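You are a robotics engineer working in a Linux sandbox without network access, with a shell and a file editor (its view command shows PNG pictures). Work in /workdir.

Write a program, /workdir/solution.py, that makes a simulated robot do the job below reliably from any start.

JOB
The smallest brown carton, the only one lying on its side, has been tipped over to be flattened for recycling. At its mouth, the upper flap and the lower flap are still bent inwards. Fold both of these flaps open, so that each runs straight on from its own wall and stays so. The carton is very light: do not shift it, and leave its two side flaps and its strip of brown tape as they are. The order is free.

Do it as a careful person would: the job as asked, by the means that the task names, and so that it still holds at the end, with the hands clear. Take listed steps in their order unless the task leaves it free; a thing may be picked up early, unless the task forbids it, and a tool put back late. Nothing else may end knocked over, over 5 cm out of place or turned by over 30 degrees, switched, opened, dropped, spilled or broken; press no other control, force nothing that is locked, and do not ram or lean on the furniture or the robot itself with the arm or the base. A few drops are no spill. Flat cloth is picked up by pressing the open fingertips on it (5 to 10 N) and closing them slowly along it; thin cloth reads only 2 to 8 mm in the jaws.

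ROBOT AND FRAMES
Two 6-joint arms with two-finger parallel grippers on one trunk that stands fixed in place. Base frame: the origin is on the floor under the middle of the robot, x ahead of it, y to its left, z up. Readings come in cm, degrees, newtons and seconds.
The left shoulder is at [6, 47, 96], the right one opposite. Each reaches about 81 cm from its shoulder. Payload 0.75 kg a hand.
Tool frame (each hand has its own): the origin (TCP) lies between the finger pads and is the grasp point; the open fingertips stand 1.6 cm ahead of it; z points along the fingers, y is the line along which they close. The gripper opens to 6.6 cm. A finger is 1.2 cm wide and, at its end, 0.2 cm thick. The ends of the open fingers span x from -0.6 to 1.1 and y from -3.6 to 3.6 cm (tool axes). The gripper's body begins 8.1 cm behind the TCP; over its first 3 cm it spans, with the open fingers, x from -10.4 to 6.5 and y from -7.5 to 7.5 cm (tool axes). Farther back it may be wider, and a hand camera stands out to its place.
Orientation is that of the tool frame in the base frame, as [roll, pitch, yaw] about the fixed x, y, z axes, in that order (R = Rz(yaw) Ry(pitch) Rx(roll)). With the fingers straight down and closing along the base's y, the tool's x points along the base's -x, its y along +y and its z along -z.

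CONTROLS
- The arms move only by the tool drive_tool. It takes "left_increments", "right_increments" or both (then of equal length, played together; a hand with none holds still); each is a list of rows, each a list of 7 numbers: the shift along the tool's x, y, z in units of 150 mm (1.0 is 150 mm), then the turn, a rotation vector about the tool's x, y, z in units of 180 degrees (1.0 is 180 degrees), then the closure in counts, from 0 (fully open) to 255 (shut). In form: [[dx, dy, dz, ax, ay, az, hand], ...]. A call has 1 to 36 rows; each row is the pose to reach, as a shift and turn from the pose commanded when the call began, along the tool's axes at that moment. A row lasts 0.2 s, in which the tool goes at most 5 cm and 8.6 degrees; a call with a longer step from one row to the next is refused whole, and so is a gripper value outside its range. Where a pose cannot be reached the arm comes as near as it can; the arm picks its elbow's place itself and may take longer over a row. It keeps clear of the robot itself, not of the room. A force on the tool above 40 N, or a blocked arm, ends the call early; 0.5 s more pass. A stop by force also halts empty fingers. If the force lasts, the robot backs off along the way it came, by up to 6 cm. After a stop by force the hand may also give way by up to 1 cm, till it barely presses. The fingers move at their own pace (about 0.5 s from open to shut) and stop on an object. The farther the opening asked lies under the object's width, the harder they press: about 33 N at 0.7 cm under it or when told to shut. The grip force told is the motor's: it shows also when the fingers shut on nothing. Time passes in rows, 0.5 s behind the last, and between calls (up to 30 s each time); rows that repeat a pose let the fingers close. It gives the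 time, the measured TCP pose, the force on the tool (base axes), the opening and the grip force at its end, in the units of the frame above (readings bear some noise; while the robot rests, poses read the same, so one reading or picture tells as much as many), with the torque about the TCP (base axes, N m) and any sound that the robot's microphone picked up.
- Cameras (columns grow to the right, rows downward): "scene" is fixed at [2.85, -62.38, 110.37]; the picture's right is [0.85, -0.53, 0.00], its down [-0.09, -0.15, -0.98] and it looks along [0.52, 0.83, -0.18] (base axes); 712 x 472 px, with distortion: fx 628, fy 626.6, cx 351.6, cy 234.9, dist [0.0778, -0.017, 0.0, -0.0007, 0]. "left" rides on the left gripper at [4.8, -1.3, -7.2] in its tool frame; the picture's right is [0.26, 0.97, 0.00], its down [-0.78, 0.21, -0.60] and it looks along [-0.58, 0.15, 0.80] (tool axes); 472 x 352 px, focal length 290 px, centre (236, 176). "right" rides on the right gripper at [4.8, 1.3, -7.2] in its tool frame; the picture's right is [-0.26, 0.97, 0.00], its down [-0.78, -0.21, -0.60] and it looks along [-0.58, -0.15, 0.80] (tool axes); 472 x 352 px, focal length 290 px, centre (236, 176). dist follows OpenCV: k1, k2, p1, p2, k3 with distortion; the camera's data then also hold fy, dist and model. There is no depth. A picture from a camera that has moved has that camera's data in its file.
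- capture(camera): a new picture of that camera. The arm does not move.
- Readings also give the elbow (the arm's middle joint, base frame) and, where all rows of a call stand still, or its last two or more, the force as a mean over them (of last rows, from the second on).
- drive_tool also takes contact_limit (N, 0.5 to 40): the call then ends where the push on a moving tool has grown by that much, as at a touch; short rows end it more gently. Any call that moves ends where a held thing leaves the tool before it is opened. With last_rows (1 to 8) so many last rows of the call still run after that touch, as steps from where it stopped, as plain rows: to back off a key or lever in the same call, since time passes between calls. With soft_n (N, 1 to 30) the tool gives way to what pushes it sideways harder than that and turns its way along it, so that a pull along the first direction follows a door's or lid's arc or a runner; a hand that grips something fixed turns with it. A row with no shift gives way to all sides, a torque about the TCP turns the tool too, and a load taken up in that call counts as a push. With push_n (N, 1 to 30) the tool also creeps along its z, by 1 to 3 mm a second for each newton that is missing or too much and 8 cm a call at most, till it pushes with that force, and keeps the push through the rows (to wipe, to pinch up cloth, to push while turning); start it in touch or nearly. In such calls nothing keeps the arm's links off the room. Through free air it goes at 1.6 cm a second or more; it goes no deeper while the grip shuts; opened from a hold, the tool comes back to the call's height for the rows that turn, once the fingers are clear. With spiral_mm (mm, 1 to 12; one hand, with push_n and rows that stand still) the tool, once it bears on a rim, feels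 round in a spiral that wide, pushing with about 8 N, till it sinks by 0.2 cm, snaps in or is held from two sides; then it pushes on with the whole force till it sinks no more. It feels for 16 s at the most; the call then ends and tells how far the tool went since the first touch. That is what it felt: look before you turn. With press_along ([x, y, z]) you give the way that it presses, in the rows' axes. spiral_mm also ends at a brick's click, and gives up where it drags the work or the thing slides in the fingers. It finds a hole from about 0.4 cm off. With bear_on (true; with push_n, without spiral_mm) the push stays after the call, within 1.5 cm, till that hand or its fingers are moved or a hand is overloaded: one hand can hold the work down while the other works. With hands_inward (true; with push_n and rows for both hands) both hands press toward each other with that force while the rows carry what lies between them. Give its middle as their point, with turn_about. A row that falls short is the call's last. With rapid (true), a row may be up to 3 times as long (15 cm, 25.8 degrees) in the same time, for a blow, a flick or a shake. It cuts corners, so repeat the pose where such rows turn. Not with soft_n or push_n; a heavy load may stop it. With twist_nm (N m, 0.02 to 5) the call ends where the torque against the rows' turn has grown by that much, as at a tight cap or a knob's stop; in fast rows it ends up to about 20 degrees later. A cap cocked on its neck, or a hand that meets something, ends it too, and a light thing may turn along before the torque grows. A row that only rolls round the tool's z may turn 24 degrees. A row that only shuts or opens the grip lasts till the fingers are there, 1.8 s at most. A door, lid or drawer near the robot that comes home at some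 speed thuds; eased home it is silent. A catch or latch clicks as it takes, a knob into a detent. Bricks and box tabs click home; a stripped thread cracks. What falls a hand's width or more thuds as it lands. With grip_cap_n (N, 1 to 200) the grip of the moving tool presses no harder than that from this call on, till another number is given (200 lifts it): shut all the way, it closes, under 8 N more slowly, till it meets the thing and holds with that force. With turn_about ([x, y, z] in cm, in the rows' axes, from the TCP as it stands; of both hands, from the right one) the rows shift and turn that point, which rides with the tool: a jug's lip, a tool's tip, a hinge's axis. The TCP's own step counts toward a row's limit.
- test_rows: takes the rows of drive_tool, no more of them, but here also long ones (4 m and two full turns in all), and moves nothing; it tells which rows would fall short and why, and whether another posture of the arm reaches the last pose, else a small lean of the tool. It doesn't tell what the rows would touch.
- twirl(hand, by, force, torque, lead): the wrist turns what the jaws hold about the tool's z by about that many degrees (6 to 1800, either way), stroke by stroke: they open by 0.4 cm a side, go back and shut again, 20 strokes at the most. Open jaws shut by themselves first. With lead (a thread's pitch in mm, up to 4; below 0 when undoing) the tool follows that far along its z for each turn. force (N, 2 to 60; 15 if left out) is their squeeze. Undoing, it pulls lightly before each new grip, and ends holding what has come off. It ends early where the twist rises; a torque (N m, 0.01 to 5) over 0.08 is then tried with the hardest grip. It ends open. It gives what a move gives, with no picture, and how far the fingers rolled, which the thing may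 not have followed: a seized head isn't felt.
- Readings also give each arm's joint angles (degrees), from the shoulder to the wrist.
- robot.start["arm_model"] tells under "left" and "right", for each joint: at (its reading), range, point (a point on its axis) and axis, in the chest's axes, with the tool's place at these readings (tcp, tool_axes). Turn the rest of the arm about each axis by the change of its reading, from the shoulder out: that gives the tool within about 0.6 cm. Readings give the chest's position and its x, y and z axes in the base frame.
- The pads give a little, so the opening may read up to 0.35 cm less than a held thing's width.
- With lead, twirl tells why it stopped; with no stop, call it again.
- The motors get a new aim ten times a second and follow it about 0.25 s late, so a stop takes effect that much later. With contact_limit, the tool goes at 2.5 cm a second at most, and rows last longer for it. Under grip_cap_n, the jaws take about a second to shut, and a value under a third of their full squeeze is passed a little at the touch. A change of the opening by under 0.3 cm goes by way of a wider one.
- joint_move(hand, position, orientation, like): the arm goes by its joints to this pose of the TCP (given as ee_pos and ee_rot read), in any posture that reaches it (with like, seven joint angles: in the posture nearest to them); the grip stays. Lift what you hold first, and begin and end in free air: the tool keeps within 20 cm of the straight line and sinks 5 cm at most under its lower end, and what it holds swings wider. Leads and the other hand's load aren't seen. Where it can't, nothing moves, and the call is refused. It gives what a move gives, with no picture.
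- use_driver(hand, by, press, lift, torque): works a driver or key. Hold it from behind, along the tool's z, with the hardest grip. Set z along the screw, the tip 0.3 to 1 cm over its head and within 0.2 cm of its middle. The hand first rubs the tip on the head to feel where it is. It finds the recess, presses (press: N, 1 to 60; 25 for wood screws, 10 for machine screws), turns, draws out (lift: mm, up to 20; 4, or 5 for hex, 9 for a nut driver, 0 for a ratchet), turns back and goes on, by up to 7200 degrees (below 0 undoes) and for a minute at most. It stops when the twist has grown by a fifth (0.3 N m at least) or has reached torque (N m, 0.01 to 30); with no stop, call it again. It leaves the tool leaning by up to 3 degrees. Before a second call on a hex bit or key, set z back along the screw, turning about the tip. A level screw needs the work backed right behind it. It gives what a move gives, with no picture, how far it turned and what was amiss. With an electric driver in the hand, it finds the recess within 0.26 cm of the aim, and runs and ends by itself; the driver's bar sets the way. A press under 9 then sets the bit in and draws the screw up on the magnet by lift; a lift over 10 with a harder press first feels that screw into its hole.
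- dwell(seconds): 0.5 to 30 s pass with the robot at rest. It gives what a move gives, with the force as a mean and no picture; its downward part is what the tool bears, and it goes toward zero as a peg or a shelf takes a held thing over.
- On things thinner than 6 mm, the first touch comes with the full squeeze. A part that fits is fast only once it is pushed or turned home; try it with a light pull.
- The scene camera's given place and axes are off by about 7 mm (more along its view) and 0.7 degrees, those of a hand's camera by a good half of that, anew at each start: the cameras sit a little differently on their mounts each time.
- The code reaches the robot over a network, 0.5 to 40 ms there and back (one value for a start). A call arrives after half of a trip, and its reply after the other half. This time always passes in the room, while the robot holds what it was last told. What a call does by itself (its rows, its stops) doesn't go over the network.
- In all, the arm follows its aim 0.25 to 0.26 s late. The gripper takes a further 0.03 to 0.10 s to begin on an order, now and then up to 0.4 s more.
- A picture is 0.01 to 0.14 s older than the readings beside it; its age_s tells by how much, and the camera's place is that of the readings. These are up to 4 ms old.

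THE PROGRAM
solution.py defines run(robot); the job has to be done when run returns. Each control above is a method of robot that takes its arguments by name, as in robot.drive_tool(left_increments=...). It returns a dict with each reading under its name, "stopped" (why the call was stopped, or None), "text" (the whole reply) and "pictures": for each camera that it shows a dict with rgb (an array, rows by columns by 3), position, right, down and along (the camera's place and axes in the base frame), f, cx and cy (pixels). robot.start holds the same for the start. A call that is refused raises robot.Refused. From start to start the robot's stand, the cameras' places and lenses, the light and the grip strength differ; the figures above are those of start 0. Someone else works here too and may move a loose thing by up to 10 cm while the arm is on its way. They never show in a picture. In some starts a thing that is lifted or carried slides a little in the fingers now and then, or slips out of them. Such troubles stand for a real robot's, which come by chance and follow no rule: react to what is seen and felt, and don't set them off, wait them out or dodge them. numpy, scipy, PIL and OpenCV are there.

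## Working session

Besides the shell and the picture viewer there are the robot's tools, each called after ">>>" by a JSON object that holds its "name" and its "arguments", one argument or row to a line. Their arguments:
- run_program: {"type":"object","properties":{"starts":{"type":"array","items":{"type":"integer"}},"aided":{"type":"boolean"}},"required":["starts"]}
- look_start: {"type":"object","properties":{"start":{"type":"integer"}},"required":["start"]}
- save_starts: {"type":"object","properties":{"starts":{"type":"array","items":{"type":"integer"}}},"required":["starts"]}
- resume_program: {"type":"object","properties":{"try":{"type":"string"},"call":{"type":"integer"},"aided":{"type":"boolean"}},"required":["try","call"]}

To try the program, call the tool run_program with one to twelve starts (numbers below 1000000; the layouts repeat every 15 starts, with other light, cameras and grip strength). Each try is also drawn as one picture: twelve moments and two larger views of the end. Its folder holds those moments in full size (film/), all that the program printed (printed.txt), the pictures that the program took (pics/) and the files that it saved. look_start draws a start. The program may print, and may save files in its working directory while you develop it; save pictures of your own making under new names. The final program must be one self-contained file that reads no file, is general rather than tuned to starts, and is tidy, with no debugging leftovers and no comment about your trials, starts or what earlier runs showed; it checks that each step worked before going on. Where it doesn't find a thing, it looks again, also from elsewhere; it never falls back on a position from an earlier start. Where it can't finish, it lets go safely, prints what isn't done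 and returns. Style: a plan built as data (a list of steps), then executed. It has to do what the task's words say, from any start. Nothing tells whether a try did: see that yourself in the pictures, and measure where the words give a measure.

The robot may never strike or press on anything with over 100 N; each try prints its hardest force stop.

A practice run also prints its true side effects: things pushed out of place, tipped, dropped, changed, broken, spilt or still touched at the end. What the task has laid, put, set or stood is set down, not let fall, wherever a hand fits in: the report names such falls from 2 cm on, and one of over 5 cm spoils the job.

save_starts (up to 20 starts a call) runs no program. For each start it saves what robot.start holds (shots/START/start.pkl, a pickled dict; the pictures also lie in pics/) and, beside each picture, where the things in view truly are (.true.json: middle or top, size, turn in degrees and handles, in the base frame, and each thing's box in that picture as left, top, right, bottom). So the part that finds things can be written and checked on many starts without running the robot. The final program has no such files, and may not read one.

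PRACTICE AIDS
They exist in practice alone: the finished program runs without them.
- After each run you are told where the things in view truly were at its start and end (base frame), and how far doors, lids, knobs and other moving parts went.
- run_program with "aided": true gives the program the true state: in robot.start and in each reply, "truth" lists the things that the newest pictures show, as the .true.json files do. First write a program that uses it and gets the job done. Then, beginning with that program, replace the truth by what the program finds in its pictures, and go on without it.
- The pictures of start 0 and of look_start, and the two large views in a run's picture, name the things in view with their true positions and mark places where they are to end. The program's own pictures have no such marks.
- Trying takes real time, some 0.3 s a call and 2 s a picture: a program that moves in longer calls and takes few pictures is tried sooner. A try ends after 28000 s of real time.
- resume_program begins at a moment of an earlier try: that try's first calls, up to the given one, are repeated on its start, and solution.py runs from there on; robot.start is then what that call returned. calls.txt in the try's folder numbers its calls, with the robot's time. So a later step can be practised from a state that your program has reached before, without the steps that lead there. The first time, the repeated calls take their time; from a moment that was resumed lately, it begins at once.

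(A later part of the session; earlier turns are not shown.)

>>> {"name": "run_program", "arguments": {
  "starts": [3,7,12],
  "aided": true
}}

```text
start 3: the program ran to its end; ended at 132 s after 179 calls; force stops 0; side effects: none; picture: runs/023_start3/film.png
truly, at the start (base frame, cm): small carton top front flap middle [50.8, -4.6, 74.5], turned to 43.2 degrees (shut 90.0, open 0.0); small carton top back flap middle [51.3, -4.7, 89.1], turned to 56.5 degrees (shut 90.0, open 0.0); small carton top right flap middle [49.5, -12.7, 82.0], turned to -19.6 degrees (shut 90.0, open 0.0); small carton top left flap middle [49.7, 3.0, 82.0], turned to -12.7 degrees (shut 90.0, open 0.0); small carton end panel middle [59.5, -4.8, 92.0], turned to 0.0 degrees (shut 0.0, open 88.0); small carton tape middle [60.7, -4.8, 92.6], turned -91.0 degrees; small carton side panel middle [59.4, -11.7, 82.1], turned to -0.0 degrees (shut 0.0, open 88.0); small carton tape length middle [64.1, -4.9, 92.2], turned to 23.3 degrees (shut 0.0, open 165.0); small carton far side panel middle [59.7, 2.1, 82.1], turned to -0.0 degrees (shut 0.0, open 88.0); small carton bottom right flap middle [66.2, -8.4, 82.1], turned to 90.0 degrees (shut 90.0, open 0.0); small carton middle [59.6, -4.8, 72.2], turned -91.0 degrees; small carton bottom front flap middle [65.9, -4.9, 75.6], turned to 90.2 degrees (shut 90.0, open 0.0)
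truly, at the end (base frame, cm): small carton top front flap middle [49.9, -4.2, 72.5], turned to 6.7 degrees (shut 90.0, open 0.0); small carton top back flap middle [49.8, -4.2, 92.0], turned to -1.8 degrees (shut 90.0, open 0.0); small carton top right flap middle [49.3, -12.2, 82.0], turned to -19.6 degrees (shut 90.0, open 0.0); small carton top left flap middle [50.0, 3.5, 82.0], turned to -12.7 degrees (shut 90.0, open 0.0); small carton side panel middle [59.3, -11.5, 82.1], turned to 0.0 degrees (shut 0.0, open 88.0); small carton end panel middle [59.6, -4.6, 92.0], turned to 0.0 degrees (shut 0.0, open 88.0); small carton far side panel middle [59.9, 2.3, 82.1], turned to -0.0 degrees (shut 0.0, open 88.0); small carton tape middle [60.8, -4.7, 92.6], turned -92.0 degrees; small carton tape length middle [64.1, -4.8, 92.2], turned to 23.1 degrees (shut 0.0, open 165.0); small carton bottom back flap middle [65.9, -4.9, 88.6], turned to 89.8 degrees (shut 90.0, open 0.0); small carton bottom right flap middle [66.1, -8.4, 82.1], turned to 90.0 degrees (shut 90.0, open 0.0); small carton bottom left flap middle [66.4, -1.4, 82.1], turned to 90.0 degrees (shut 90.0, open 0.0); small carton middle [59.6, -4.6, 72.2], turned -93.0 degrees; small carton bottom front flap middle [65.9, -4.9, 75.6], turned to 90.2 degrees (shut 90.0, open 0.0)
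truly, parts that move: small carton top front flap turns from 90 (shut) to 0 (open) degrees: 43.2 at the start, 0.1 to 43.2 on the way, 6.7 at the end; small carton top back flap turns from 90 (shut) to 0 (open) degrees: 56.5 at the start, -33.9 to 56.6 on the way, -1.8 at the end; small carton top right flap turns from 90 (shut) to 0 (open) degrees: -19.6 at the start, -19.6 to -19.6 on the way, -19.6 at the end; small carton top left flap turns from 90 (shut) to 0 (open) degrees: -12.7 at the start, -12.7 to -12.7 on the way, -12.7 at the end; small carton end panel turns from 0 (shut) to 88 (open) degrees: 0 at the start, 0 to 0 on the way, 0 at the end; small carton side panel turns from 0 (shut) to 88 (open) degrees: -0 at the start, -0 to -0 on the way, 0 at the end; small carton tape length turns from 0 (shut) to 165 (open) degrees: 23.3 at the start, 23.1 to 23.3 on the way, 23.1 at the end; small carton far side panel turns from 0 (shut) to 88 (open) degrees: -0 at the start, -0 to -0 on the way, -0 at the end
measure t 15.6 [-0.1  -0.28  0.07] -0.0
gauge t 39.8 miss [-0.18 -2.22 -0.99] [0.06, 0.06] [56.5 43.2] [0. 0. 0.]
fold_lower t 60.7 seen [56.  8.] true [ 56.6   6.7 -12.7 -19.6] shift [0. 0. 0.] tip 0.0
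fold_upper t 86.0 seen [10.  8.] true [  9.1   8.5 -12.7 -19.6] shift [0.  0.2 0. ] tip 0.3
fold_upper t 107.0 seen [0. 8.] true [ -2.9   9.2 -12.7 -19.6] shift [0.  0.4 0. ] tip 0.4
fold_lower t 124.5 seen [0. 9.] true [ -1.8   6.7 -12.7 -19.6] shift [0.  0.4 0. ] tip 0.4
inspect t 131.6 seen [0. 9.] true [ -1.8   6.7 -12.7 -19.6] shift [0.  0.4 0. ] tip 0.4
Done: the upper flap is 0 and the lower flap 9 degrees off straight.

start 7: the program ran to its end; ended at 126 s after 175 calls; force stops 0; side effects: none; picture: runs/023_start7/film.png
truly, at the start (base frame, cm): small carton top front flap middle [45.8, -4.6, 74.5], turned to 43.2 degrees (shut 90.0, open 0.0); small carton top back flap middle [46.3, -4.7, 89.1], turned to 56.5 degrees (shut 90.0, open 0.0); small carton top left flap middle [44.7, 3.0, 82.0], turned to -12.7 degrees (shut 90.0, open 0.0); small carton top right flap middle [44.5, -12.7, 82.0], turned to -19.6 degrees (shut 90.0, open 0.0); small carton end panel middle [54.5, -4.8, 92.0], turned to 0.0 degrees (shut 0.0, open 88.0); small carton tape middle [55.7, -4.8, 92.6], turned -91.0 degrees; small carton far side panel middle [54.7, 2.1, 82.1], turned to -0.0 degrees (shut 0.0, open 88.0); small carton side panel middle [54.4, -11.7, 82.1], turned to -0.0 degrees (shut 0.0, open 88.0); small carton tape length middle [59.1, -4.9, 92.2], turned to 23.3 degrees (shut 0.0, open 165.0); small carton middle [54.6, -4.8, 72.2], turned -91.0 degrees; small carton bottom front flap middle [60.9, -4.9, 75.6], turned to 90.2 degrees (shut 90.0, open 0.0)
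truly, at the end (base frame, cm): small carton top front flap middle [45.3, -4.0, 72.5], turned to 6.7 degrees (shut 90.0, open 0.0); small carton top back flap middle [45.3, -4.0, 91.5], turned to 6.9 degrees (shut 90.0, open 0.0); small carton top right flap middle [44.6, -12.0, 82.0], turned to -19.6 degrees (shut 90.0, open 0.0); small carton top left flap middle [45.5, 3.8, 82.0], turned to -14.9 degrees (shut 90.0, open 0.0); small carton side panel middle [54.6, -11.5, 82.1], turned to 0.0 degrees (shut 0.0, open 88.0); small carton end panel middle [55.0, -4.6, 92.0], turned to 0.0 degrees (shut 0.0, open 88.0); small carton far side panel middle [55.4, 2.3, 82.1], turned to -0.0 degrees (shut 0.0, open 88.0); small carton tape middle [56.2, -4.7, 92.6], turned -93.0 degrees; small carton tape length middle [59.5, -4.9, 92.2], turned to 23.0 degrees (shut 0.0, open 165.0); small carton bottom back flap middle [61.3, -5.0, 88.6], turned to 89.8 degrees (shut 90.0, open 0.0); small carton bottom right flap middle [61.4, -8.5, 82.1], turned to 90.0 degrees (shut 90.0, open 0.0); small carton bottom left flap middle [61.9, -1.5, 82.1], turned to 90.0 degrees (shut 90.0, open 0.0); small carton middle [55.0, -4.6, 72.2], turned -93.0 degrees; small carton bottom front flap middle [61.3, -5.0, 75.6], turned to 90.2 degrees (shut 90.0, open 0.0)
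truly, parts that move: small carton top front flap turns from 90 (shut) to 0 (open) degrees: 43.2 at the start, 0 to 43.2 on the way, 6.7 at the end; small carton top back flap turns from 90 (shut) to 0 (open) degrees: 56.5 at the start, -30.8 to 56.6 on the way, 6.9 at the end; small carton top left flap turns from 90 (shut) to 0 (open) degrees: -12.7 at the start, -15.1 to -12.7 on the way, -14.9 at the end; small carton top right flap turns from 90 (shut) to 0 (open) degrees: -19.6 at the start, -19.6 to -19.6 on the way, -19.6 at the end; small carton end panel turns from 0 (shut) to 88 (open) degrees: 0 at the start, 0 to 0 on the way, 0 at the end; small carton far side panel turns from 0 (shut) to 88 (open) degrees: -0 at the start, -0 to -0 on the way, -0 at the end; small carton side panel turns from 0 (shut) to 88 (open) degrees: -0 at the start, -0 to -0 on the way, 0 at the end; small carton tape length turns from 0 (shut) to 165 (open) degrees: 23.3 at the start, 23 to 23.3 on the way, 23 at the end
measure t 15.6 [-0.07 -0.06 -0.49] -0.0
gauge t 39.1 miss [ 0.11 -3.   -1.38] [0.06, 0.06] [56.5 43.2] [0. 0. 0.]
fold_lower t 58.8 seen [56.  8.] true [ 56.6   6.7 -15.1 -19.6] shift [0. 0. 0.] tip 0.0
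fold_upper t 84.3 seen [8. 8.] true [  6.4   8.4 -15.  -19.6] shift [0.1 0.2 0. ] tip 0.4
fold_upper t 103.6 seen [2. 8.] true [  0.2   9.  -14.9 -19.6] shift [0.1 0.4 0. ] tip 0.4
fold_lower t 119.3 seen [2. 9.] true [  6.9   6.7 -14.9 -19.6] shift [0.4 0.5 0. ] tip 0.6
inspect t 126.4 seen [3. 9.] true [  6.9   6.7 -14.9 -19.6] shift [0.4 0.5 0. ] tip 0.6
Done: the upper flap is 3 and the lower flap 9 degrees off straight.

start 12: the program ran to its end; ended at 213 s after 313 calls; force stops 0; side effects: none; picture: runs/023_start12/film.png
truly, at the start (base frame, cm): small carton top front flap middle [45.8, -4.7, 74.5], turned to 43.2 degrees (shut 90.0, open 0.0); small carton top back flap middle [46.3, -4.7, 89.1], turned to 56.5 degrees (shut 90.0, open 0.0); small carton top left flap middle [44.7, 3.0, 82.0], turned to -12.7 degrees (shut 90.0, open 0.0); small carton end panel middle [54.5, -4.8, 92.0], turned to 0.0 degrees (shut 0.0, open 88.0); small carton tape middle [55.7, -4.8, 92.6], turned -91.0 degrees; small carton top right flap middle [44.5, -12.7, 82.0], turned to -19.6 degrees (shut 90.0, open 0.0); small carton tape length middle [59.1, -4.9, 92.2], turned to 23.3 degrees (shut 0.0, open 165.0); small carton far side panel middle [54.7, 2.1, 82.1], turned to -0.0 degrees (shut 0.0, open 88.0); small carton side panel middle [54.4, -11.7, 82.1], turned to -0.0 degrees (shut 0.0, open 88.0); small carton middle [54.6, -4.8, 72.2], turned -91.0 degrees; small carton bottom front flap middle [60.9, -4.9, 75.6], turned to 90.2 degrees (shut 90.0, open 0.0)
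truly, at the end (base frame, cm): small carton top front flap middle [45.7, -4.6, 72.5], turned to 6.7 degrees (shut 90.0, open 0.0); small carton top back flap middle [45.6, -4.6, 91.9], turned to 0.8 degrees (shut 90.0, open 0.0); small carton top right flap middle [45.0, -12.7, 82.0], turned to -20.2 degrees (shut 90.0, open 0.0); small carton top left flap middle [45.8, 3.0, 82.0], turned to -12.2 degrees (shut 90.0, open 0.0); small carton side panel middle [54.9, -12.1, 82.1], turned to 0.0 degrees (shut 0.0, open 88.0); small carton end panel middle [55.3, -5.2, 92.0], turned to 0.0 degrees (shut 0.0, open 88.0); small carton tape middle [56.5, -5.3, 92.6], turned -93.0 degrees; small carton far side panel middle [55.7, 1.7, 82.1], turned to -0.0 degrees (shut 0.0, open 88.0); small carton tape length middle [59.9, -5.5, 92.2], turned to 22.8 degrees (shut 0.0, open 165.0); small carton bottom back flap middle [61.6, -5.6, 88.6], turned to 89.8 degrees (shut 90.0, open 0.0); small carton bottom right flap middle [61.8, -9.1, 82.1], turned to 90.0 degrees (shut 90.0, open 0.0); small carton middle [55.4, -5.2, 72.2], turned -93.0 degrees; small carton bottom left flap middle [62.2, -2.1, 82.1], turned to 90.0 degrees (shut 90.0, open 0.0)
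truly, parts that move: small carton top front flap turns from 90 (shut) to 0 (open) degrees: 43.2 at the start, -0.1 to 43.2 on the way, 6.7 at the end; small carton top back flap turns from 90 (shut) to 0 (open) degrees: 56.5 at the start, -45 to 56.6 on the way, 0.8 at the end; small carton top left flap turns from 90 (shut) to 0 (open) degrees: -12.7 at the start, -12.7 to -12.2 on the way, -12.2 at the end; small carton end panel turns from 0 (shut) to 88 (open) degrees: 0 at the start, 0 to 0 on the way, 0 at the end; small carton top right flap turns from 90 (shut) to 0 (open) degrees: -19.6 at the start, -20.2 to -19.6 on the way, -20.2 at the end; small carton tape length turns from 0 (shut) to 165 (open) degrees: 23.3 at the start, 22.8 to 23.3 on the way, 22.8 at the end; small carton far side panel turns from 0 (shut) to 88 (open) degrees: -0 at the start, -0 to -0 on the way, -0 at the end; small carton side panel turns from 0 (shut) to 88 (open) degrees: -0 at the start, -0 to -0 on the way, 0 at the end
measure t 15.3 [ 0.11  0.02 -0.72] 1.5
gauge t 39.0 miss [-1.65 -0.67 -2.07] [0.08, 0.1] [56.5 43.2] [0. 0. 0.]
fold_lower t 59.8 seen [56.  8.] true [ 56.6   6.7 -12.7 -19.6] shift [0. 0. 0.] tip 0.0
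fold_upper t 84.5 seen [8. 8.] true [  7.5   8.4 -12.7 -19.6] shift [0.1 0.  0. ] tip 0.7
fold_upper t 103.4 seen [2. 8.] true [  1.2   8.9 -12.7 -19.6] shift [0.1 0.  0. ] tip 0.2
fold_lower t 120.5 seen [2. 7.] true [ 13.4   6.7 -12.7 -19.6] shift [0.4 0.  0. ] tip 0.5
inspect t 127.5 seen [13.  6.] true [ 13.4   6.7 -12.7 -19.6] shift [0.4 0.  0. ] tip 0.4
fold_upper t 150.7 seen [9. 6.] true [  8.1   8.2 -12.7 -19.6] shift [0.6 0.  0. ] tip 0.6
fold_upper t 173.3 seen [-15.   6.] true [-14.2   8.8 -12.7 -19.6] shift [0.6 0.  0. ] tip 0.7
fold_upper t 188.0 seen [2. 6.] true [  0.2   9.  -12.7 -19.6] shift [0.6 0.  0. ] tip 0.6
fold_lower t 206.0 seen [2. 8.] true [  0.8   6.7 -12.2 -20.2] shift [ 0.8 -0.1  0. ] tip 0.8
inspect t 213.1 seen [2. 7.] true [  0.8   6.7 -12.2 -20.2] shift [ 0.8 -0.1  0. ] tip 0.8
Done: the upper flap is 2 and the lower flap 7 degrees off straight.
```

```bash
cd /workdir; ls; wc dev/main.py; cat dev/main.py
```

```text
dev
pics
runs
shots
solution.py
start0
tab.py
  760  4459 36537 dev/main.py
"""Folds open the upper and the lower flap of the small carton that lies on its side.

An edge model of the carton is fitted to the pictures of both hand cameras. One hand's shut fingers
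then lead each flap along its arc in short steps, while the other hand's camera watches flap and carton.
Lengths are in cm and angles in degrees.
"""
import contextlib
import itertools
from dataclasses import dataclass, replace
from typing import Callable

import cv2
import numpy as np
from scipy.signal import find_peaks
from scipy.spatial.transform import Rotation

# The carton's frame: origin in the middle of the lower flap's crease, x into the mouth, z up.
DEPTH, HALF_WIDTH, HEIGHT, FLAP = 13.1, 6.95, 20.0, 6.8
FLAP_HALF_WIDTH = 6.6
SIDE_CREASE, SIDE_INSET = -0.2, 0.5
MIDDLE = np.array([0, 0, HEIGHT / 2])
UPPER, LOWER, LEFT, RIGHT = range(4)  # flaps; 0 degrees is straight on, more is bent inwards
HALF_SHUT = (50, 50, -10, -10)  # the flap angles from which a search begins
SWING = {UPPER: (-45, 80), LOWER: (-2, 80), LEFT: (-45, 45), RIGHT: (-45, 45)}
OPEN_RANGE = {UPPER: (-8, 5), LOWER: (-8, 12)}
UPPER_REST = -1  # where the upper flap is to come to rest: it sags a little afterwards
FIRST_OVERBEND, MORE_OVERBEND = -20, 14
FIRST_PRESS, MORE_PRESS = 1.15, 0.25  # how far the soft arm trails its command once the bench stops it

GOOD_FIT, GOOD_FLAP = 0.62, 0.3  # how well the edges of the carton and of one flap have to show
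OPEN, SHUT = 0, 255
STEEPEST_DIP = 82  # the wrist of a raised arm bends no farther down
MOST_ROWS, ROW_UNITS = 36, np.repeat([15, 180], 3)

# Where to look for the carton: hand, place of its camera and the point looked at (base frame).
SURVEYS = [
    [("left", (23, 24, 104), (52, 0, 82)), ("right", (23, -26, 104), (52, 0, 82))],
    [("left", (25, 32, 104), (54, 18, 82)), ("right", (25, -32, 104), (54, -18, 82))],
    [("left", (32, 20, 106), (66, 0, 82)), ("right", (32, -20, 106), (66, 0, 82))],
    [("left", (20, 30, 108), (46, 0, 80)), ("right", (16, -4, 108), (50, 0, 80))],
]
# Places of the cameras around the carton, and the pixel on which each holds it, clear of the fingers.
EYE = {"left": (-26, 27, 30), "right": (-27, -25, 30)}
HIGH_EYE = {"left": (-21, 9.5, 39), "right": (-21, -9.5, 39)}
CLEAR_PIXEL = {"left": (205, 222), "right": (267, 222)}
RIGHT_ARM_UP_TO = 2.0  # a carton farther to the left than this is worked by the left arm
STAND_OFF, STAND_OFF_DIP = -11.5, 27  # where the fingers wait before the mouth
SHOWN_AT, SHOWN_DIP = (-4.2, 0, 10.4), 5  # where they are shown to the other hand's camera
ENTRY_GAP = 2.4  # from how far they come up to a flap's edge
MOST_STEPS = 40

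# Parts of a hand as cross-sections (x range, y range, z) in its tool frame.
FINGER = [((-0.9, 1.4), (-0.4, 0.6), 2.0), ((-2.6, 3.0), (-0.4, 3.0), -4.5)]
SHUT_FINGERS = [((-0.6, 0.9), (-0.25, 0.25), 1.6), ((-2.2, 2.8), (-2.4, 2.4), -4.5)]
SHUT_HAND = [
    [((-1.3, 1.8), (-0.9, 0.9), 2.3), ((-3.5, 3.8), (-3.6, 3.6), -4.5), ((-3.5, 3.8), (-3.6, 3.6), -8)],
    [((-4, 7), (-6.5, 6.5), -7.5), ((-4, 5), (-6.5, 6.5), -20)],
    [((-13, -3), (-3.2, 3.2), -9), ((-13, -3), (-3.2, 3.2), -17)],
]


class Trouble(Exception):
    """A step cannot go on as it began."""


class OutOfReach(Trouble):
    """An arm has not got all the way."""


# ---------------------------------------------------------------- geometry

def sin(deg):
    return np.sin(np.radians(deg))


def cos(deg):
    return np.cos(np.radians(deg))


def turn(axes, deg):
    return Rotation.from_euler(axes, deg, degrees=True).as_matrix()


def unit(v):
    return v / np.linalg.norm(v, axis=-1, keepdims=True)


def bearing(v):
    return np.degrees(np.arctan2(v[1], v[0]))


def aim(dip, yaw):
    """The tool's axes with the fingers dipping so far below level and the camera under them."""
    return turn("yz", [dip - 90, yaw]) @ np.diag([-1.0, 1.0, -1.0])


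def offset(start, pose):
    """The shift and the rotation vector from one pose to another, along the axes of the first."""
    twist = Rotation.from_matrix(start[1].T @ pose[1]).as_rotvec(degrees=True)
    return np.concatenate([start[1].T @ (pose[0] - start[0]), twist])


def between(start, pose, stride):
    """Even steps from one pose to another, none longer than the stride or than 8 degrees."""
    shift, twist = pose[0] - start[0], offset(start, pose)[3:]
    count = int(max(np.linalg.norm(shift) / stride, np.linalg.norm(twist) / 8)) + 1
    return [(start[0] + share * shift, start[1] @ Rotation.from_rotvec(share * twist, degrees=True).as_matrix())
            for share in np.arange(1, count + 1) / count]


def solid(sections):
    return np.array([[x, y, z] for xs, ys, z in sections for x in xs for y in ys])


@dataclass
class Place:
    """Where the carton lies in the base frame."""
    origin: np.ndarray
    yaw: float

    def to_base(self, points):
        return self.origin + np.asarray(points) @ turn("z", self.yaw).T

    def to_carton(self, points):
        return (points - self.origin) @ turn("z", self.yaw)

    def allowing_for(self, miss):
        """The place to steer by with fingers that truly are so far (carton's frame) from where they are read."""
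        return Place(self.to_base(-miss), self.yaw)


# ---------------------------------------------------------------- the carton's edges

def flap_corners(flap, angle):
    """Corners in the order crease, free edge, free edge, crease."""
    if flap in (UPPER, LOWER):
        z, inwards = (HEIGHT, -1) if flap == UPPER else (0, 1)
        a, b = np.array([[0, FLAP_HALF_WIDTH, z], [0, -FLAP_HALF_WIDTH, z]])
        out = FLAP * np.array([-cos(angle), 0, inwards * sin(angle)])
    else:
        side = 1 if flap == LEFT else -1
        a, b = np.array([[SIDE_CREASE, side * HALF_WIDTH, z] for z in (SIDE_INSET, HEIGHT - SIDE_INSET)])
        out = FLAP * np.array([-cos(angle), -side * sin(angle), 0])
    return np.array([a, a + out, b + out, b])


def flap_edge(flap, angle):
    """The middle of a flap's free edge."""
    return flap_corners(flap, angle)[1:3].mean(0)


def wall_corners():
    mouth = np.array([[0, y * HALF_WIDTH, z * HEIGHT] for y, z in ((1, 0), (1, 1), (-1, 1), (-1, 0))])
    back = mouth + [DEPTH, 0, 0]
    walls = [[mouth[i - 1], back[i - 1], back[i], mouth[i]] for i in range(4)] + [back]
    edges = [(mouth[i], back[i]) for i in range(4)] + [(back[i - 1], back[i]) for i in range(4)]
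    return np.array(walls), np.array(edges + [(mouth[1], mouth[2])])


WALLS, WALL_EDGES = wall_corners()


def edge_points(edges, spacing):
    points, ways = [], []
    for a, b in edges:
        length = np.linalg.norm(b - a)
        at = np.linspace(0.7, length - 0.7, int(length / spacing + 0.51))
        points.append(a + np.outer(at, (b - a) / length))
        ways.append(np.tile((b - a) / length, (len(at), 1)))
    return np.vstack(points), np.vstack(ways)


def flap_points(flap, angle, spacing):
    corners = flap_corners(flap, angle)
    return edge_points(zip(corners, corners[1:]), spacing)


def outline(angles, spacing):
    """Points on all edges of the carton, the edges' directions there and the part of each point."""
    parts = [flap_points(flap, angle, spacing) for flap, angle in enumerate(angles)]
    parts.append(edge_points(WALL_EDGES, spacing))
    return (np.vstack([p for p, _ in parts]), np.vstack([w for _, w in parts]),
            np.repeat(np.arange(len(parts)), [len(p) for p, _ in parts]))


def unhidden(points, eye, angles):
    """Which points no panel of the carton hides from the eye."""
    panels = np.concatenate([WALLS, [flap_corners(f, a) for f, a in enumerate(angles)]])
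    origin, u, v = panels[:, 0], panels[:, 1] - panels[:, 0], panels[:, 3] - panels[:, 0]
    normal, ray = np.cross(u, v), unit(eye - points)
    start = points[:, None] - origin
    far = -(start * normal).sum(2) / (ray @ normal.T + 1e-9)
    hit = start + far[..., None] * ray[:, None]
    s, t = (hit * u).sum(2) / (u * u).sum(1), (hit * v).sum(2) / (v * v).sum(1)
    return ~((far > 0.3) & (abs(s - 0.5) < 0.52) & (abs(t - 0.5) < 0.52)).any(1)


# ---------------------------------------------------------------- seeing

@dataclass
class Fit:
    """The carton in a camera's frame, its four flap angles and how well its edges show (0 to 1)."""
    rot: np.ndarray
    shift: np.ndarray
    angles: np.ndarray
    quality: float = 0.0

    @property
    def eye(self):
        return -self.rot.T @ self.shift

    def to_camera(self, points):
        return points @ self.rot.T + self.shift

    def with_angle(self, flap, angle):
        return replace(self, angles=np.where(np.arange(4) == flap, angle, self.angles))

    def nudged(self, step):
        return Fit(self.rot @ Rotation.from_rotvec(step[3:6], degrees=True).as_matrix(),
                   self.shift + self.rot @ step[:3], self.angles + step[6:])

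    def swung(self, ray, onto):
        """The same fit with the camera turned so that what lay on one ray lies on the other."""
        swing = Rotation.align_vectors([onto], [ray])[0].as_matrix()
        return Fit(swing @ self.rot, swing @ self.shift, self.angles)


class Picture:
    """A picture as brightness and brownness gradients, to which the carton's edges are fitted."""

    def __init__(self, shot, covered):
        self.f, self.centre = shot["f"], np.array([shot["cx"], shot["cy"]])
        self.axes = np.array([shot["right"], shot["down"], shot["along"]]).T
        rgb = shot["rgb"].astype(np.float32)
        floor = 0.1 * float(rgb.mean())
        light = np.log(cv2.GaussianBlur(rgb.mean(2), (0, 0), 0.8) + floor)
        soft = cv2.GaussianBlur(rgb, (0, 0), 1.1) + floor
        self.brown = np.log((soft[..., 0] + soft[..., 1]) / (2 * soft[..., 2]))
        self.slopes = np.dstack([cv2.Sobel(layer, cv2.CV_32F, dx, 1 - dx) / 8
                                 for layer in (light, 1.5 * self.brown) for dx in (1, 0)])
        self.free = np.zeros(light.shape, np.float32)
        self.free[3:-3, 3:-3] = 1
        for hull in covered:
            cv2.fillConvexPoly(self.free, cv2.convexHull(self.pixels(hull).astype(np.int32)), 0)

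    def pixels(self, points):
        return self.centre + self.f * points[..., :2] / np.maximum(points[..., 2:], 0.5)

    def project(self, fit, points):
        return self.pixels(fit.to_camera(points))

    @staticmethod
    def sample(layer, px):
        at = px.reshape(len(px), -1, 2).astype(np.float32)
        return cv2.remap(layer, at, None, cv2.INTER_LINEAR).reshape(px.shape[:-1] + layer.shape[2:])

    @staticmethod
    def strength(slopes, normal):
        nx, ny = normal[..., :1], normal[..., 1:]
        across = np.linalg.norm(slopes[..., 0::2] * nx + slopes[..., 1::2] * ny, axis=-1)
        along = np.linalg.norm(slopes[..., 0::2] * ny - slopes[..., 1::2] * nx, axis=-1)
        edge = np.maximum(across - 1.5 * along, 0)
        return edge / (edge + 0.03)

    def profiles(self, fit, points, ways, offsets):
        """Pixels and normals of edge points, whether they show, and the edge strength across each."""
        px = self.project(fit, points)
        tangent = unit(self.project(fit, points + 0.1 * ways) - px + 1e-9)
        normal = tangent[:, ::-1] * [1, -1]
        seen = unhidden(points, fit.eye, fit.angles) & (self.sample(self.free, px) > 0.99)
        at = px[:, None] + offsets[:, None] * normal[:, None]
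        slopes = np.mean([self.sample(self.slopes, at + k * tangent[:, None]) for k in (-2, 0, 2)], 0)
        return px, normal, seen, self.strength(slopes, normal[:, None]) * self.sample(self.free, at)

    def quality(self, fit):
        points, ways, _ = outline(fit.angles, 0.8)
        _, _, seen, strength = self.profiles(fit, points, ways, np.arange(-1.0, 1.1))
        return strength[seen].max(1).sum() / max(seen.sum(), 0.3 * len(points))

    def refine(self, fit, reaches=(12, 9, 6, 4, 3, 3), flaps=(UPPER, LOWER, LEFT, RIGHT)):
        """Pulls the model's edges onto the nearest strong edges, searching ever less far."""
        loose = np.eye(10)[[*range(6), *(6 + flap for flap in flaps)]]
        damping = np.diag(loose @ np.repeat([1.0, 0.5, 0.05], [3, 3, 4]))
        for reach in reaches:
            points, ways, _ = outline(fit.angles, 0.8)
            offsets = np.arange(-reach, reach + 0.1, 0.5)
            px, normal, seen, strength = self.profiles(fit, points, ways, offsets)
            strength *= 1 - 0.3 * (offsets / reach) ** 2
            miss, trust = offsets[strength.argmax(1)], seen * strength.max(1) ** 2
            moved = [fit.nudged(0.01 * step) for step in loose]
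            slope = np.array([((self.project(m, outline(m.angles, 0.8)[0] if step[6:].any() else points) - px)
                               * normal).sum(1) / 0.01 for m, step in zip(moved, loose)]).T
            step = np.zeros(len(loose))
            for scale in (1.0, 0.5, 0.3, 0.3):
                weight = trust / (1 + ((miss - slope @ step) / (scale * reach + 0.6)) ** 2) ** 2
                step = np.linalg.solve(slope.T * weight @ slope + damping, slope.T @ (weight * miss))
            fit = fit.nudged(step @ loose)
        return replace(fit, quality=self.quality(fit))

    def flap_angle(self, fit, flap, low, high):
        """The angle between two bounds at which the flap's edges show, and how well they do."""
        choices, scores = np.arange(low, high + 0.1), []
        for angle in choices:
            _, _, seen, strength = self.profiles(
                fit.with_angle(flap, angle), *flap_points(flap, angle, 0.5), np.arange(-1.0, 1.1))
            scores.append(strength[seen].mean(1).sum() / (seen.sum() + 5))
        scores = np.convolve(np.pad(scores, 1, "edge"), [0.25, 0.5, 0.25], "valid")
        best = scores.argmax()
        if flap == LOWER:  # the bench's own edges show beneath it, so the topmost clear edge counts
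            best = max([best, *find_peaks(scores, height=0.8 * scores.max(), distance=5)[0]])
        return choices[best], scores[best]

    def fingertips(self, hull, before):
        """The ray on which the grey fingers have come before the card, near their hull, and how ill they match it."""
        tip = hull[:4].mean(0)
        centre, scale = self.pixels(tip), self.f / tip[2]
        half, reach = round(2.2 * scale), round(3.5 * scale)
        shape = np.zeros((2 * half + 1,) * 2, np.float32)
        cv2.fillConvexPoly(shape, cv2.convexHull(np.rint(self.pixels(hull) - centre + half).astype(np.int32)), 1)
        faded = cv2.getRectSubPix(before.brown - self.brown, (2 * (half + reach) + 1,) * 2, tuple(centre))
        grey = np.clip((faded - 0.15) / 0.3, 0, 1)
        misfit, _, corner, _ = cv2.minMaxLoc(cv2.matchTemplate(grey, shape, cv2.TM_SQDIFF))
        return unit(np.append(centre + corner - reach - self.centre, self.f)), misfit / shape.sum()

    def guesses(self, angles, count):
        """Slides the outline of a level carton over the picture, at many distances and headings."""
< truncated lines 336-460 >
        own = [(finger * [1, side, 1] - self.eye_offset) @ self.eye_axes for side in (1, -1)]
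        return Picture(self.robot.capture(camera=self.side)["pictures"][self.side], [*own, *covered])

    def sighting(self, fit):
        carton_to_tool = self.eye_axes @ fit.rot
        return Sighting(self.position, fit.eye - carton_to_tool.T @ self.eye_offset,
                        bearing(self.axes @ carton_to_tool[:, 0]), fit.angles)


# ---------------------------------------------------------------- the job

@dataclass(frozen=True)
class Stroke:
    """A way of leading a flap with the shut fingers."""
    flap: int
    sense: int  # -1 opens the flap, 1 bends it inwards
    pad: tuple  # the spot on the fingers (tool frame) on which the flap's edge rides
    dips: tuple  # two angles about the crease and the fingers' dip at each, so that the hand touches nothing else
    slant: float  # the fingers come up to the edge at most this far off the vertical
    most_lag: float  # if the hand trails its command by more, something is in its way

    def tangent(self, angle):
        return unit(flap_edge(self.flap, angle + self.sense) - flap_edge(self.flap, angle - self.sense))

    def entry(self, angle):
        """Where the pad begins, a little short of the flap's edge."""
        return flap_edge(self.flap, angle) - ENTRY_GAP * self.tangent(min(angle, self.slant))

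    def dip(self, point):
        inwards = point[2] if self.flap == LOWER else HEIGHT - point[2]
        return np.interp(bearing((-point[0], inwards)), *self.dips)


LAY_LOWER = Stroke(LOWER, -1, (2.0, 0, -2.3), ((0, 60), (29, 29)), 14, 2.0)
LIFT_UPPER = Stroke(UPPER, -1, (-1.3, 0, -0.8), ((-46, 20), (26, -5)), 25, 3.6)
EASE_UPPER = Stroke(UPPER, 1, (1.5, 0, -0.4), ((-30, 10), (25, 5)), 25, 1.8)


class Job:
    """What is known of the carton, and the actions and checks of which the plan is made."""

    def __init__(self, robot):
        self.robot = robot
        self.hands = {side: Hand(robot, side) for side in ("left", "right")}
        self.watcher, self.worker = self.hands.values()
        self.surveys = itertools.cycle(SURVEYS)
        self.place = None  # the carton in the base frame
        self.misses = {}  # how far a hand's fingertips truly are from where they are read
        self.anchor = None  # the watcher's fit at the time when the place was measured
        self.fit = None  # the watcher's newest fit
        self.angles = np.array(HALF_SHUT, float)
        self.goals = {LIFT_UPPER: FIRST_OVERBEND, EASE_UPPER: 0}
        self.press = FIRST_PRESS
        self.way_out = []  # the poses that take the fingers off the carton
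        self.smoothed = self.inspected = False

    def is_found(self):
        return self.place is not None

    def is_measured(self):
        return self.anchor is not None

    def is_gauged(self):
        return self.worker in self.misses

    def is_open(self, flap):
        low, high = OPEN_RANGE[flap]
        return low <= self.angles[flap] <= high

    def is_smoothed(self):
        return self.smoothed

    def is_inspected(self):
        return self.inspected

    def find(self):
        """Looks over the bench from one pair of places after another."""
        for survey in itertools.islice(self.surveys, len(SURVEYS)):
            for side, eye, target in survey:
                self.hands[side].look_at(eye, target)
            found = [(fit, hand) for hand in self.hands.values() if (fit := hand.picture().search(self.angles))]
            if found:
                fit, hand = max(found, key=lambda each: each[0].quality)
                self.place, _ = place_from([hand.sighting(fit)])
                return
        raise Trouble("the carton is not in sight")

    def view(self, hand, place, eyes):
        """Fits the carton as a camera sees it from its place, or else from a little aside."""
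        for aside in ((0, 0, 0), (-3, -3, 3), (-3, 3, -2)):
            hand.look_at(place.to_base(np.add(eyes[hand.side], aside)), place.to_base(MIDDLE))
            if fit := hand.picture().search(self.angles):
                return fit
        raise Trouble("the carton is out of sight")

    def measure(self):
        """Fixes the carton's place from both sides, and leaves one camera watching it."""
        expected, self.place = self.place, None
        fits = {hand: self.view(hand, expected, EYE) for hand in self.hands.values()}
        place, disagreement = place_from([hand.sighting(fit) for hand, fit in fits.items()])
        if disagreement > 1.8:
            raise Trouble("the two views of the carton disagree")
        left, right = self.hands.values()
        self.watcher, self.worker = (left, right) if place.origin[1] < RIGHT_ARM_UP_TO else (right, left)
        self.place = place.allowing_for(self.misses.get(self.worker, np.zeros(3)))
        if np.linalg.norm(fits[self.watcher].eye - EYE[self.watcher.side]) > 8:
            raise Trouble("the cameras stand badly for where the carton lies now")
        self.anchor = self.fit = fits[self.watcher]
        self.angles = self.fit.angles

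    def watch(self, leeway):
        """A new picture by the watcher; makes sure that the carton still lies where it was measured."""
        parts = [self.place.to_carton(self.worker.position + solid(part) @ self.worker.axes.T) for part in SHUT_HAND]
        picture = self.watcher.picture([self.anchor.to_camera(part) for part in parts])
        fits = [picture.refine(replace(fit, angles=self.angles), (6, 4, 3), ()) for fit in (self.anchor, self.fit)]
        self.fit = max(fits, key=lambda fit: fit.quality)
        strayed = (self.fit.to_camera(MIDDLE) - self.anchor.to_camera(MIDDLE)) * [1, 1, 0.6]  # depth is less sure
        if np.linalg.norm(strayed) > leeway or self.fit.quality < 0.75 * self.anchor.quality:
            raise Trouble("the carton is no longer seen where it was measured")
        return picture

    def sight_fingertips(self, eyes):
        """Shows the fingertips to the watcher. Gives its line of sight and their miss across that line."""
        self.anchor = self.fit = self.view(self.watcher, self.place, eyes)
        sighting = self.watcher.sighting(self.fit)
        if np.linalg.norm(self.place.to_base(sighting.seen) - sighting.read) > 2.5:
            raise Trouble("the carton is no longer seen where it was measured")
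        before = self.go_in(self.stand_off(), (self.place.to_base(SHOWN_AT), aim(SHOWN_DIP, self.place.yaw)))
        hull = self.place.to_carton(self.worker.position + solid(SHUT_FINGERS) @ self.worker.axes.T)
        ray, misfit = self.watch(1.2).fingertips(self.anchor.to_camera(hull), before)
        self.let_go()
        if misfit > 0.6:
            raise Trouble("the fingertips do not show")
        sight = self.anchor.rot.T @ ray
        across = np.eye(3) - np.outer(sight, sight)
        return across, across @ (self.anchor.eye - hull[:4].mean(0))

    def gauge(self):
        """Finds from two sides where the fingertips truly are, since the soft arm's readings are off."""
        across, misses = zip(*[self.sight_fingertips(eyes) for eyes in (HIGH_EYE, EYE)])
        self.misses[self.worker] = np.linalg.solve(sum(across) + 0.02 * np.eye(3), sum(misses))
        self.place = self.place.allowing_for(self.misses[self.worker])

    def follow(self, flap, low, high):
        """The flap's present angle, which has to lie between two bounds."""
        angle, strength = self.watch(2.0).flap_angle(self.fit, flap, low, high)
        if strength < GOOD_FLAP:
            raise Trouble("the flap is lost from sight")
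        self.angles = self.fit.with_angle(flap, angle).angles
        return angle

    def pad(self, stroke):
        """Where the stroke's spot on the fingers is, in the carton's middle plane."""
        return self.place.to_carton(self.worker.position + self.worker.axes @ stroke.pad) * [1, 0, 1]

    def pose(self, stroke, point):
        """The tool's pose with that spot at a point, and the fingers slanted to suit the flap."""
        axes = aim(stroke.dip(point), self.place.yaw)
        return self.place.to_base(point) - axes @ stroke.pad, axes

    def stand_off(self, height=0):
        return self.place.to_base((STAND_OFF, 0, max(height, HEIGHT / 2))), aim(STAND_OFF_DIP, self.place.yaw)

    def go_in(self, stand_off, pose):
        """Shuts the fingers before the mouth, checks on the carton and goes in. Gives the picture from before."""
        self.inspected = False
        self.worker.grip = SHUT
        self.worker.move([stand_off], 2.0)
        before = self.watch(1.2)
        self.way_out = [stand_off]
        self.worker.move([pose], 1.0)
        return before

    def enter(self, stroke):
        """Takes the fingers to where a stroke begins, and gives that point."""
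        entry, from_above = stroke.entry(self.angles[stroke.flap]), stroke.tangent(0)[2] < 0
        self.go_in(self.stand_off(entry[2] + (6 if from_above else -1.5)), self.pose(stroke, entry))
        return entry

    def back_along_arc(self, stroke):
        """The way off a flap. It gives room to the edge as that springs back, which else shoves the carton."""
        angle = self.angles[stroke.flap]
        arc = np.array([flap_edge(stroke.flap, angle - stroke.sense * back) for back in range(0, 50, 7)])
        arc -= arc[0].copy()
        arc[:, 0] = np.minimum.accumulate(arc[:, 0]) - 0.4
        points = self.place.to_carton(self.worker.position) + arc
        return [(self.place.to_base(point), self.worker.axes) for point in points] + [self.stand_off(points[-1, 2])]

    def let_go(self):
        way, self.way_out = self.way_out, []
        self.worker.move(way, 1.2)

    def back_out(self):
        """After a trouble the fingers come off the carton, and it has to be measured anew."""
        self.anchor, self.inspected = None, False
        self.let_go()

    def fold_lower(self):
        """Leads the flap down its arc by feel, since the hand hides it, until the bench stops the fingertips."""
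        stroke, hand = LAY_LOWER, self.worker
        rest = self.follow(LOWER, *SWING[LOWER])
        arc = np.array([flap_edge(LOWER, angle) for angle in np.linspace(-5, rest, 12)] + [self.enter(stroke)])
        press, self.press = self.press, min(self.press + MORE_PRESS, stroke.most_lag)
        for _ in range(MOST_STEPS):
            height = self.pad(stroke)[2]
            if -hand.lag[2] > press or height < 0:
                break
            height -= 0.7 if height > 3.7 else 0.3
            self.watch(2.0)
            hand.reach(*self.pose(stroke, (np.interp(height, arc[:, 2], arc[:, 0]), 0, height)))
            self.way_out = [(hand.position + (0, 0, up), hand.axes) for up in (0, 3.5)] + [self.stand_off()]
        self.let_go()
        self.follow(LOWER, *SWING[LOWER])
        self.smoothed = True

    def lead_upper(self, stroke, goal):
        """Leads the flap along its arc to an angle and lets it go along the same arc. Gives how far it got."""
        sense, hand = stroke.sense, self.worker
        angle = rest = farthest = self.angles[UPPER]
        edge = flap_edge(UPPER, rest)
        onto_edge = unit(edge - self.enter(stroke))
        for _ in range(MOST_STEPS):
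            pad, touching = self.pad(stroke), sense * (farthest - rest) > 3.5
            if touching:
                way = stroke.tangent(angle)
                target = pad + np.clip(np.radians(abs(goal - angle)) * 5, 0.3, 0.8) * way
            else:
                way = onto_edge
                target = edge + ((pad - edge) @ way + 0.6) * way
            hand.reach(*self.pose(stroke, target))
            self.way_out = self.back_along_arc(stroke)
            if hand.lag[2] * np.sign(way[2]) > stroke.most_lag:
                break
            angle = self.follow(UPPER, angle - 25, angle + 45)
            farthest = max(farthest, angle, key=lambda each: sense * each)
            if (self.pad(stroke) - flap_edge(UPPER, angle)) @ way > 2.8 or sense * (farthest - angle) > 7:
                self.way_out = [self.stand_off(self.place.to_carton(hand.position)[2])]
                raise Trouble("the flap is not on the fingers")
            if sense * (goal - angle) < 2:
                break
        self.let_go()
        self.follow(UPPER, *SWING[UPPER])
        return farthest

    def fold_upper(self):
        """Bends the flap past straight, and learns from its springing back how far to go next time."""
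        stroke = LIFT_UPPER if self.angles[UPPER] > UPPER_REST else EASE_UPPER
        self.smoothed = False  # as the carton rocks, the lower flap creeps up
        farthest = self.lead_upper(stroke, self.goals[stroke])
        self.goals[stroke] = farthest + np.clip(UPPER_REST - self.angles[UPPER], -MORE_OVERBEND, MORE_OVERBEND)

    def inspect(self):
        """Takes the fingers well clear, lets the card settle and looks at the flaps once more."""
        self.worker.look_at(self.place.to_base(EYE[self.worker.side]), self.place.to_base(MIDDLE))
        self.robot.dwell(seconds=3)
        for flap in OPEN_RANGE:
            self.follow(flap, *SWING[flap])
        self.inspected = True


# ---------------------------------------------------------------- the plan

@dataclass(frozen=True)
class Step:
    name: str
    action: Callable
    check: Callable
    tries: int
    vital: bool = False  # the later steps cannot run without it


PLAN = [
    Step("find the carton", Job.find, Job.is_found, 4, vital=True),
    Step("measure where the carton lies", Job.measure, Job.is_measured, 8, vital=True),
    Step("gauge the fingertips", Job.gauge, Job.is_gauged, 3),
    Step("fold the lower flap open", Job.fold_lower, lambda job: job.is_open(LOWER), 4),
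    Step("fold the upper flap open", Job.fold_upper, lambda job: job.is_open(UPPER), 7),
    Step("smooth the lower flap down again", Job.fold_lower, Job.is_smoothed, 3),
    Step("inspect the flaps with the hands clear", Job.inspect, Job.is_inspected, 6),
]


def attempt(job, name, action):
    """Runs an action and tells whether it came to its end."""
    try:
        action(job)
    except (Trouble, job.robot.Refused) as trouble:
        print(f"Could not {name}: {trouble}.")
        return False
    return True


def run(robot):
    """Always takes up the first step whose check fails, as long as that step has tries left."""
    job = Job(robot)
    tries = {step: step.tries for step in PLAN}
    while True:
        due = [step for step in PLAN if not step.check(job) and (tries[step] or step.vital)]
        if not due or not tries[due[0]]:
            break
        tries[due[0]] -= 1
        if not attempt(job, due[0].name, due[0].action):
            attempt(job, "back out", Job.back_out)
    undone = [step.name for step in PLAN if not step.check(job)]
    if undone:
        print("Not done: " + "; ".join(undone) + ".")
    else:
        print(f"Done: the upper flap is {job.angles[UPPER]:.0f} and the lower flap "
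              f"{job.angles[LOWER]:.0f} degrees off straight.")
```

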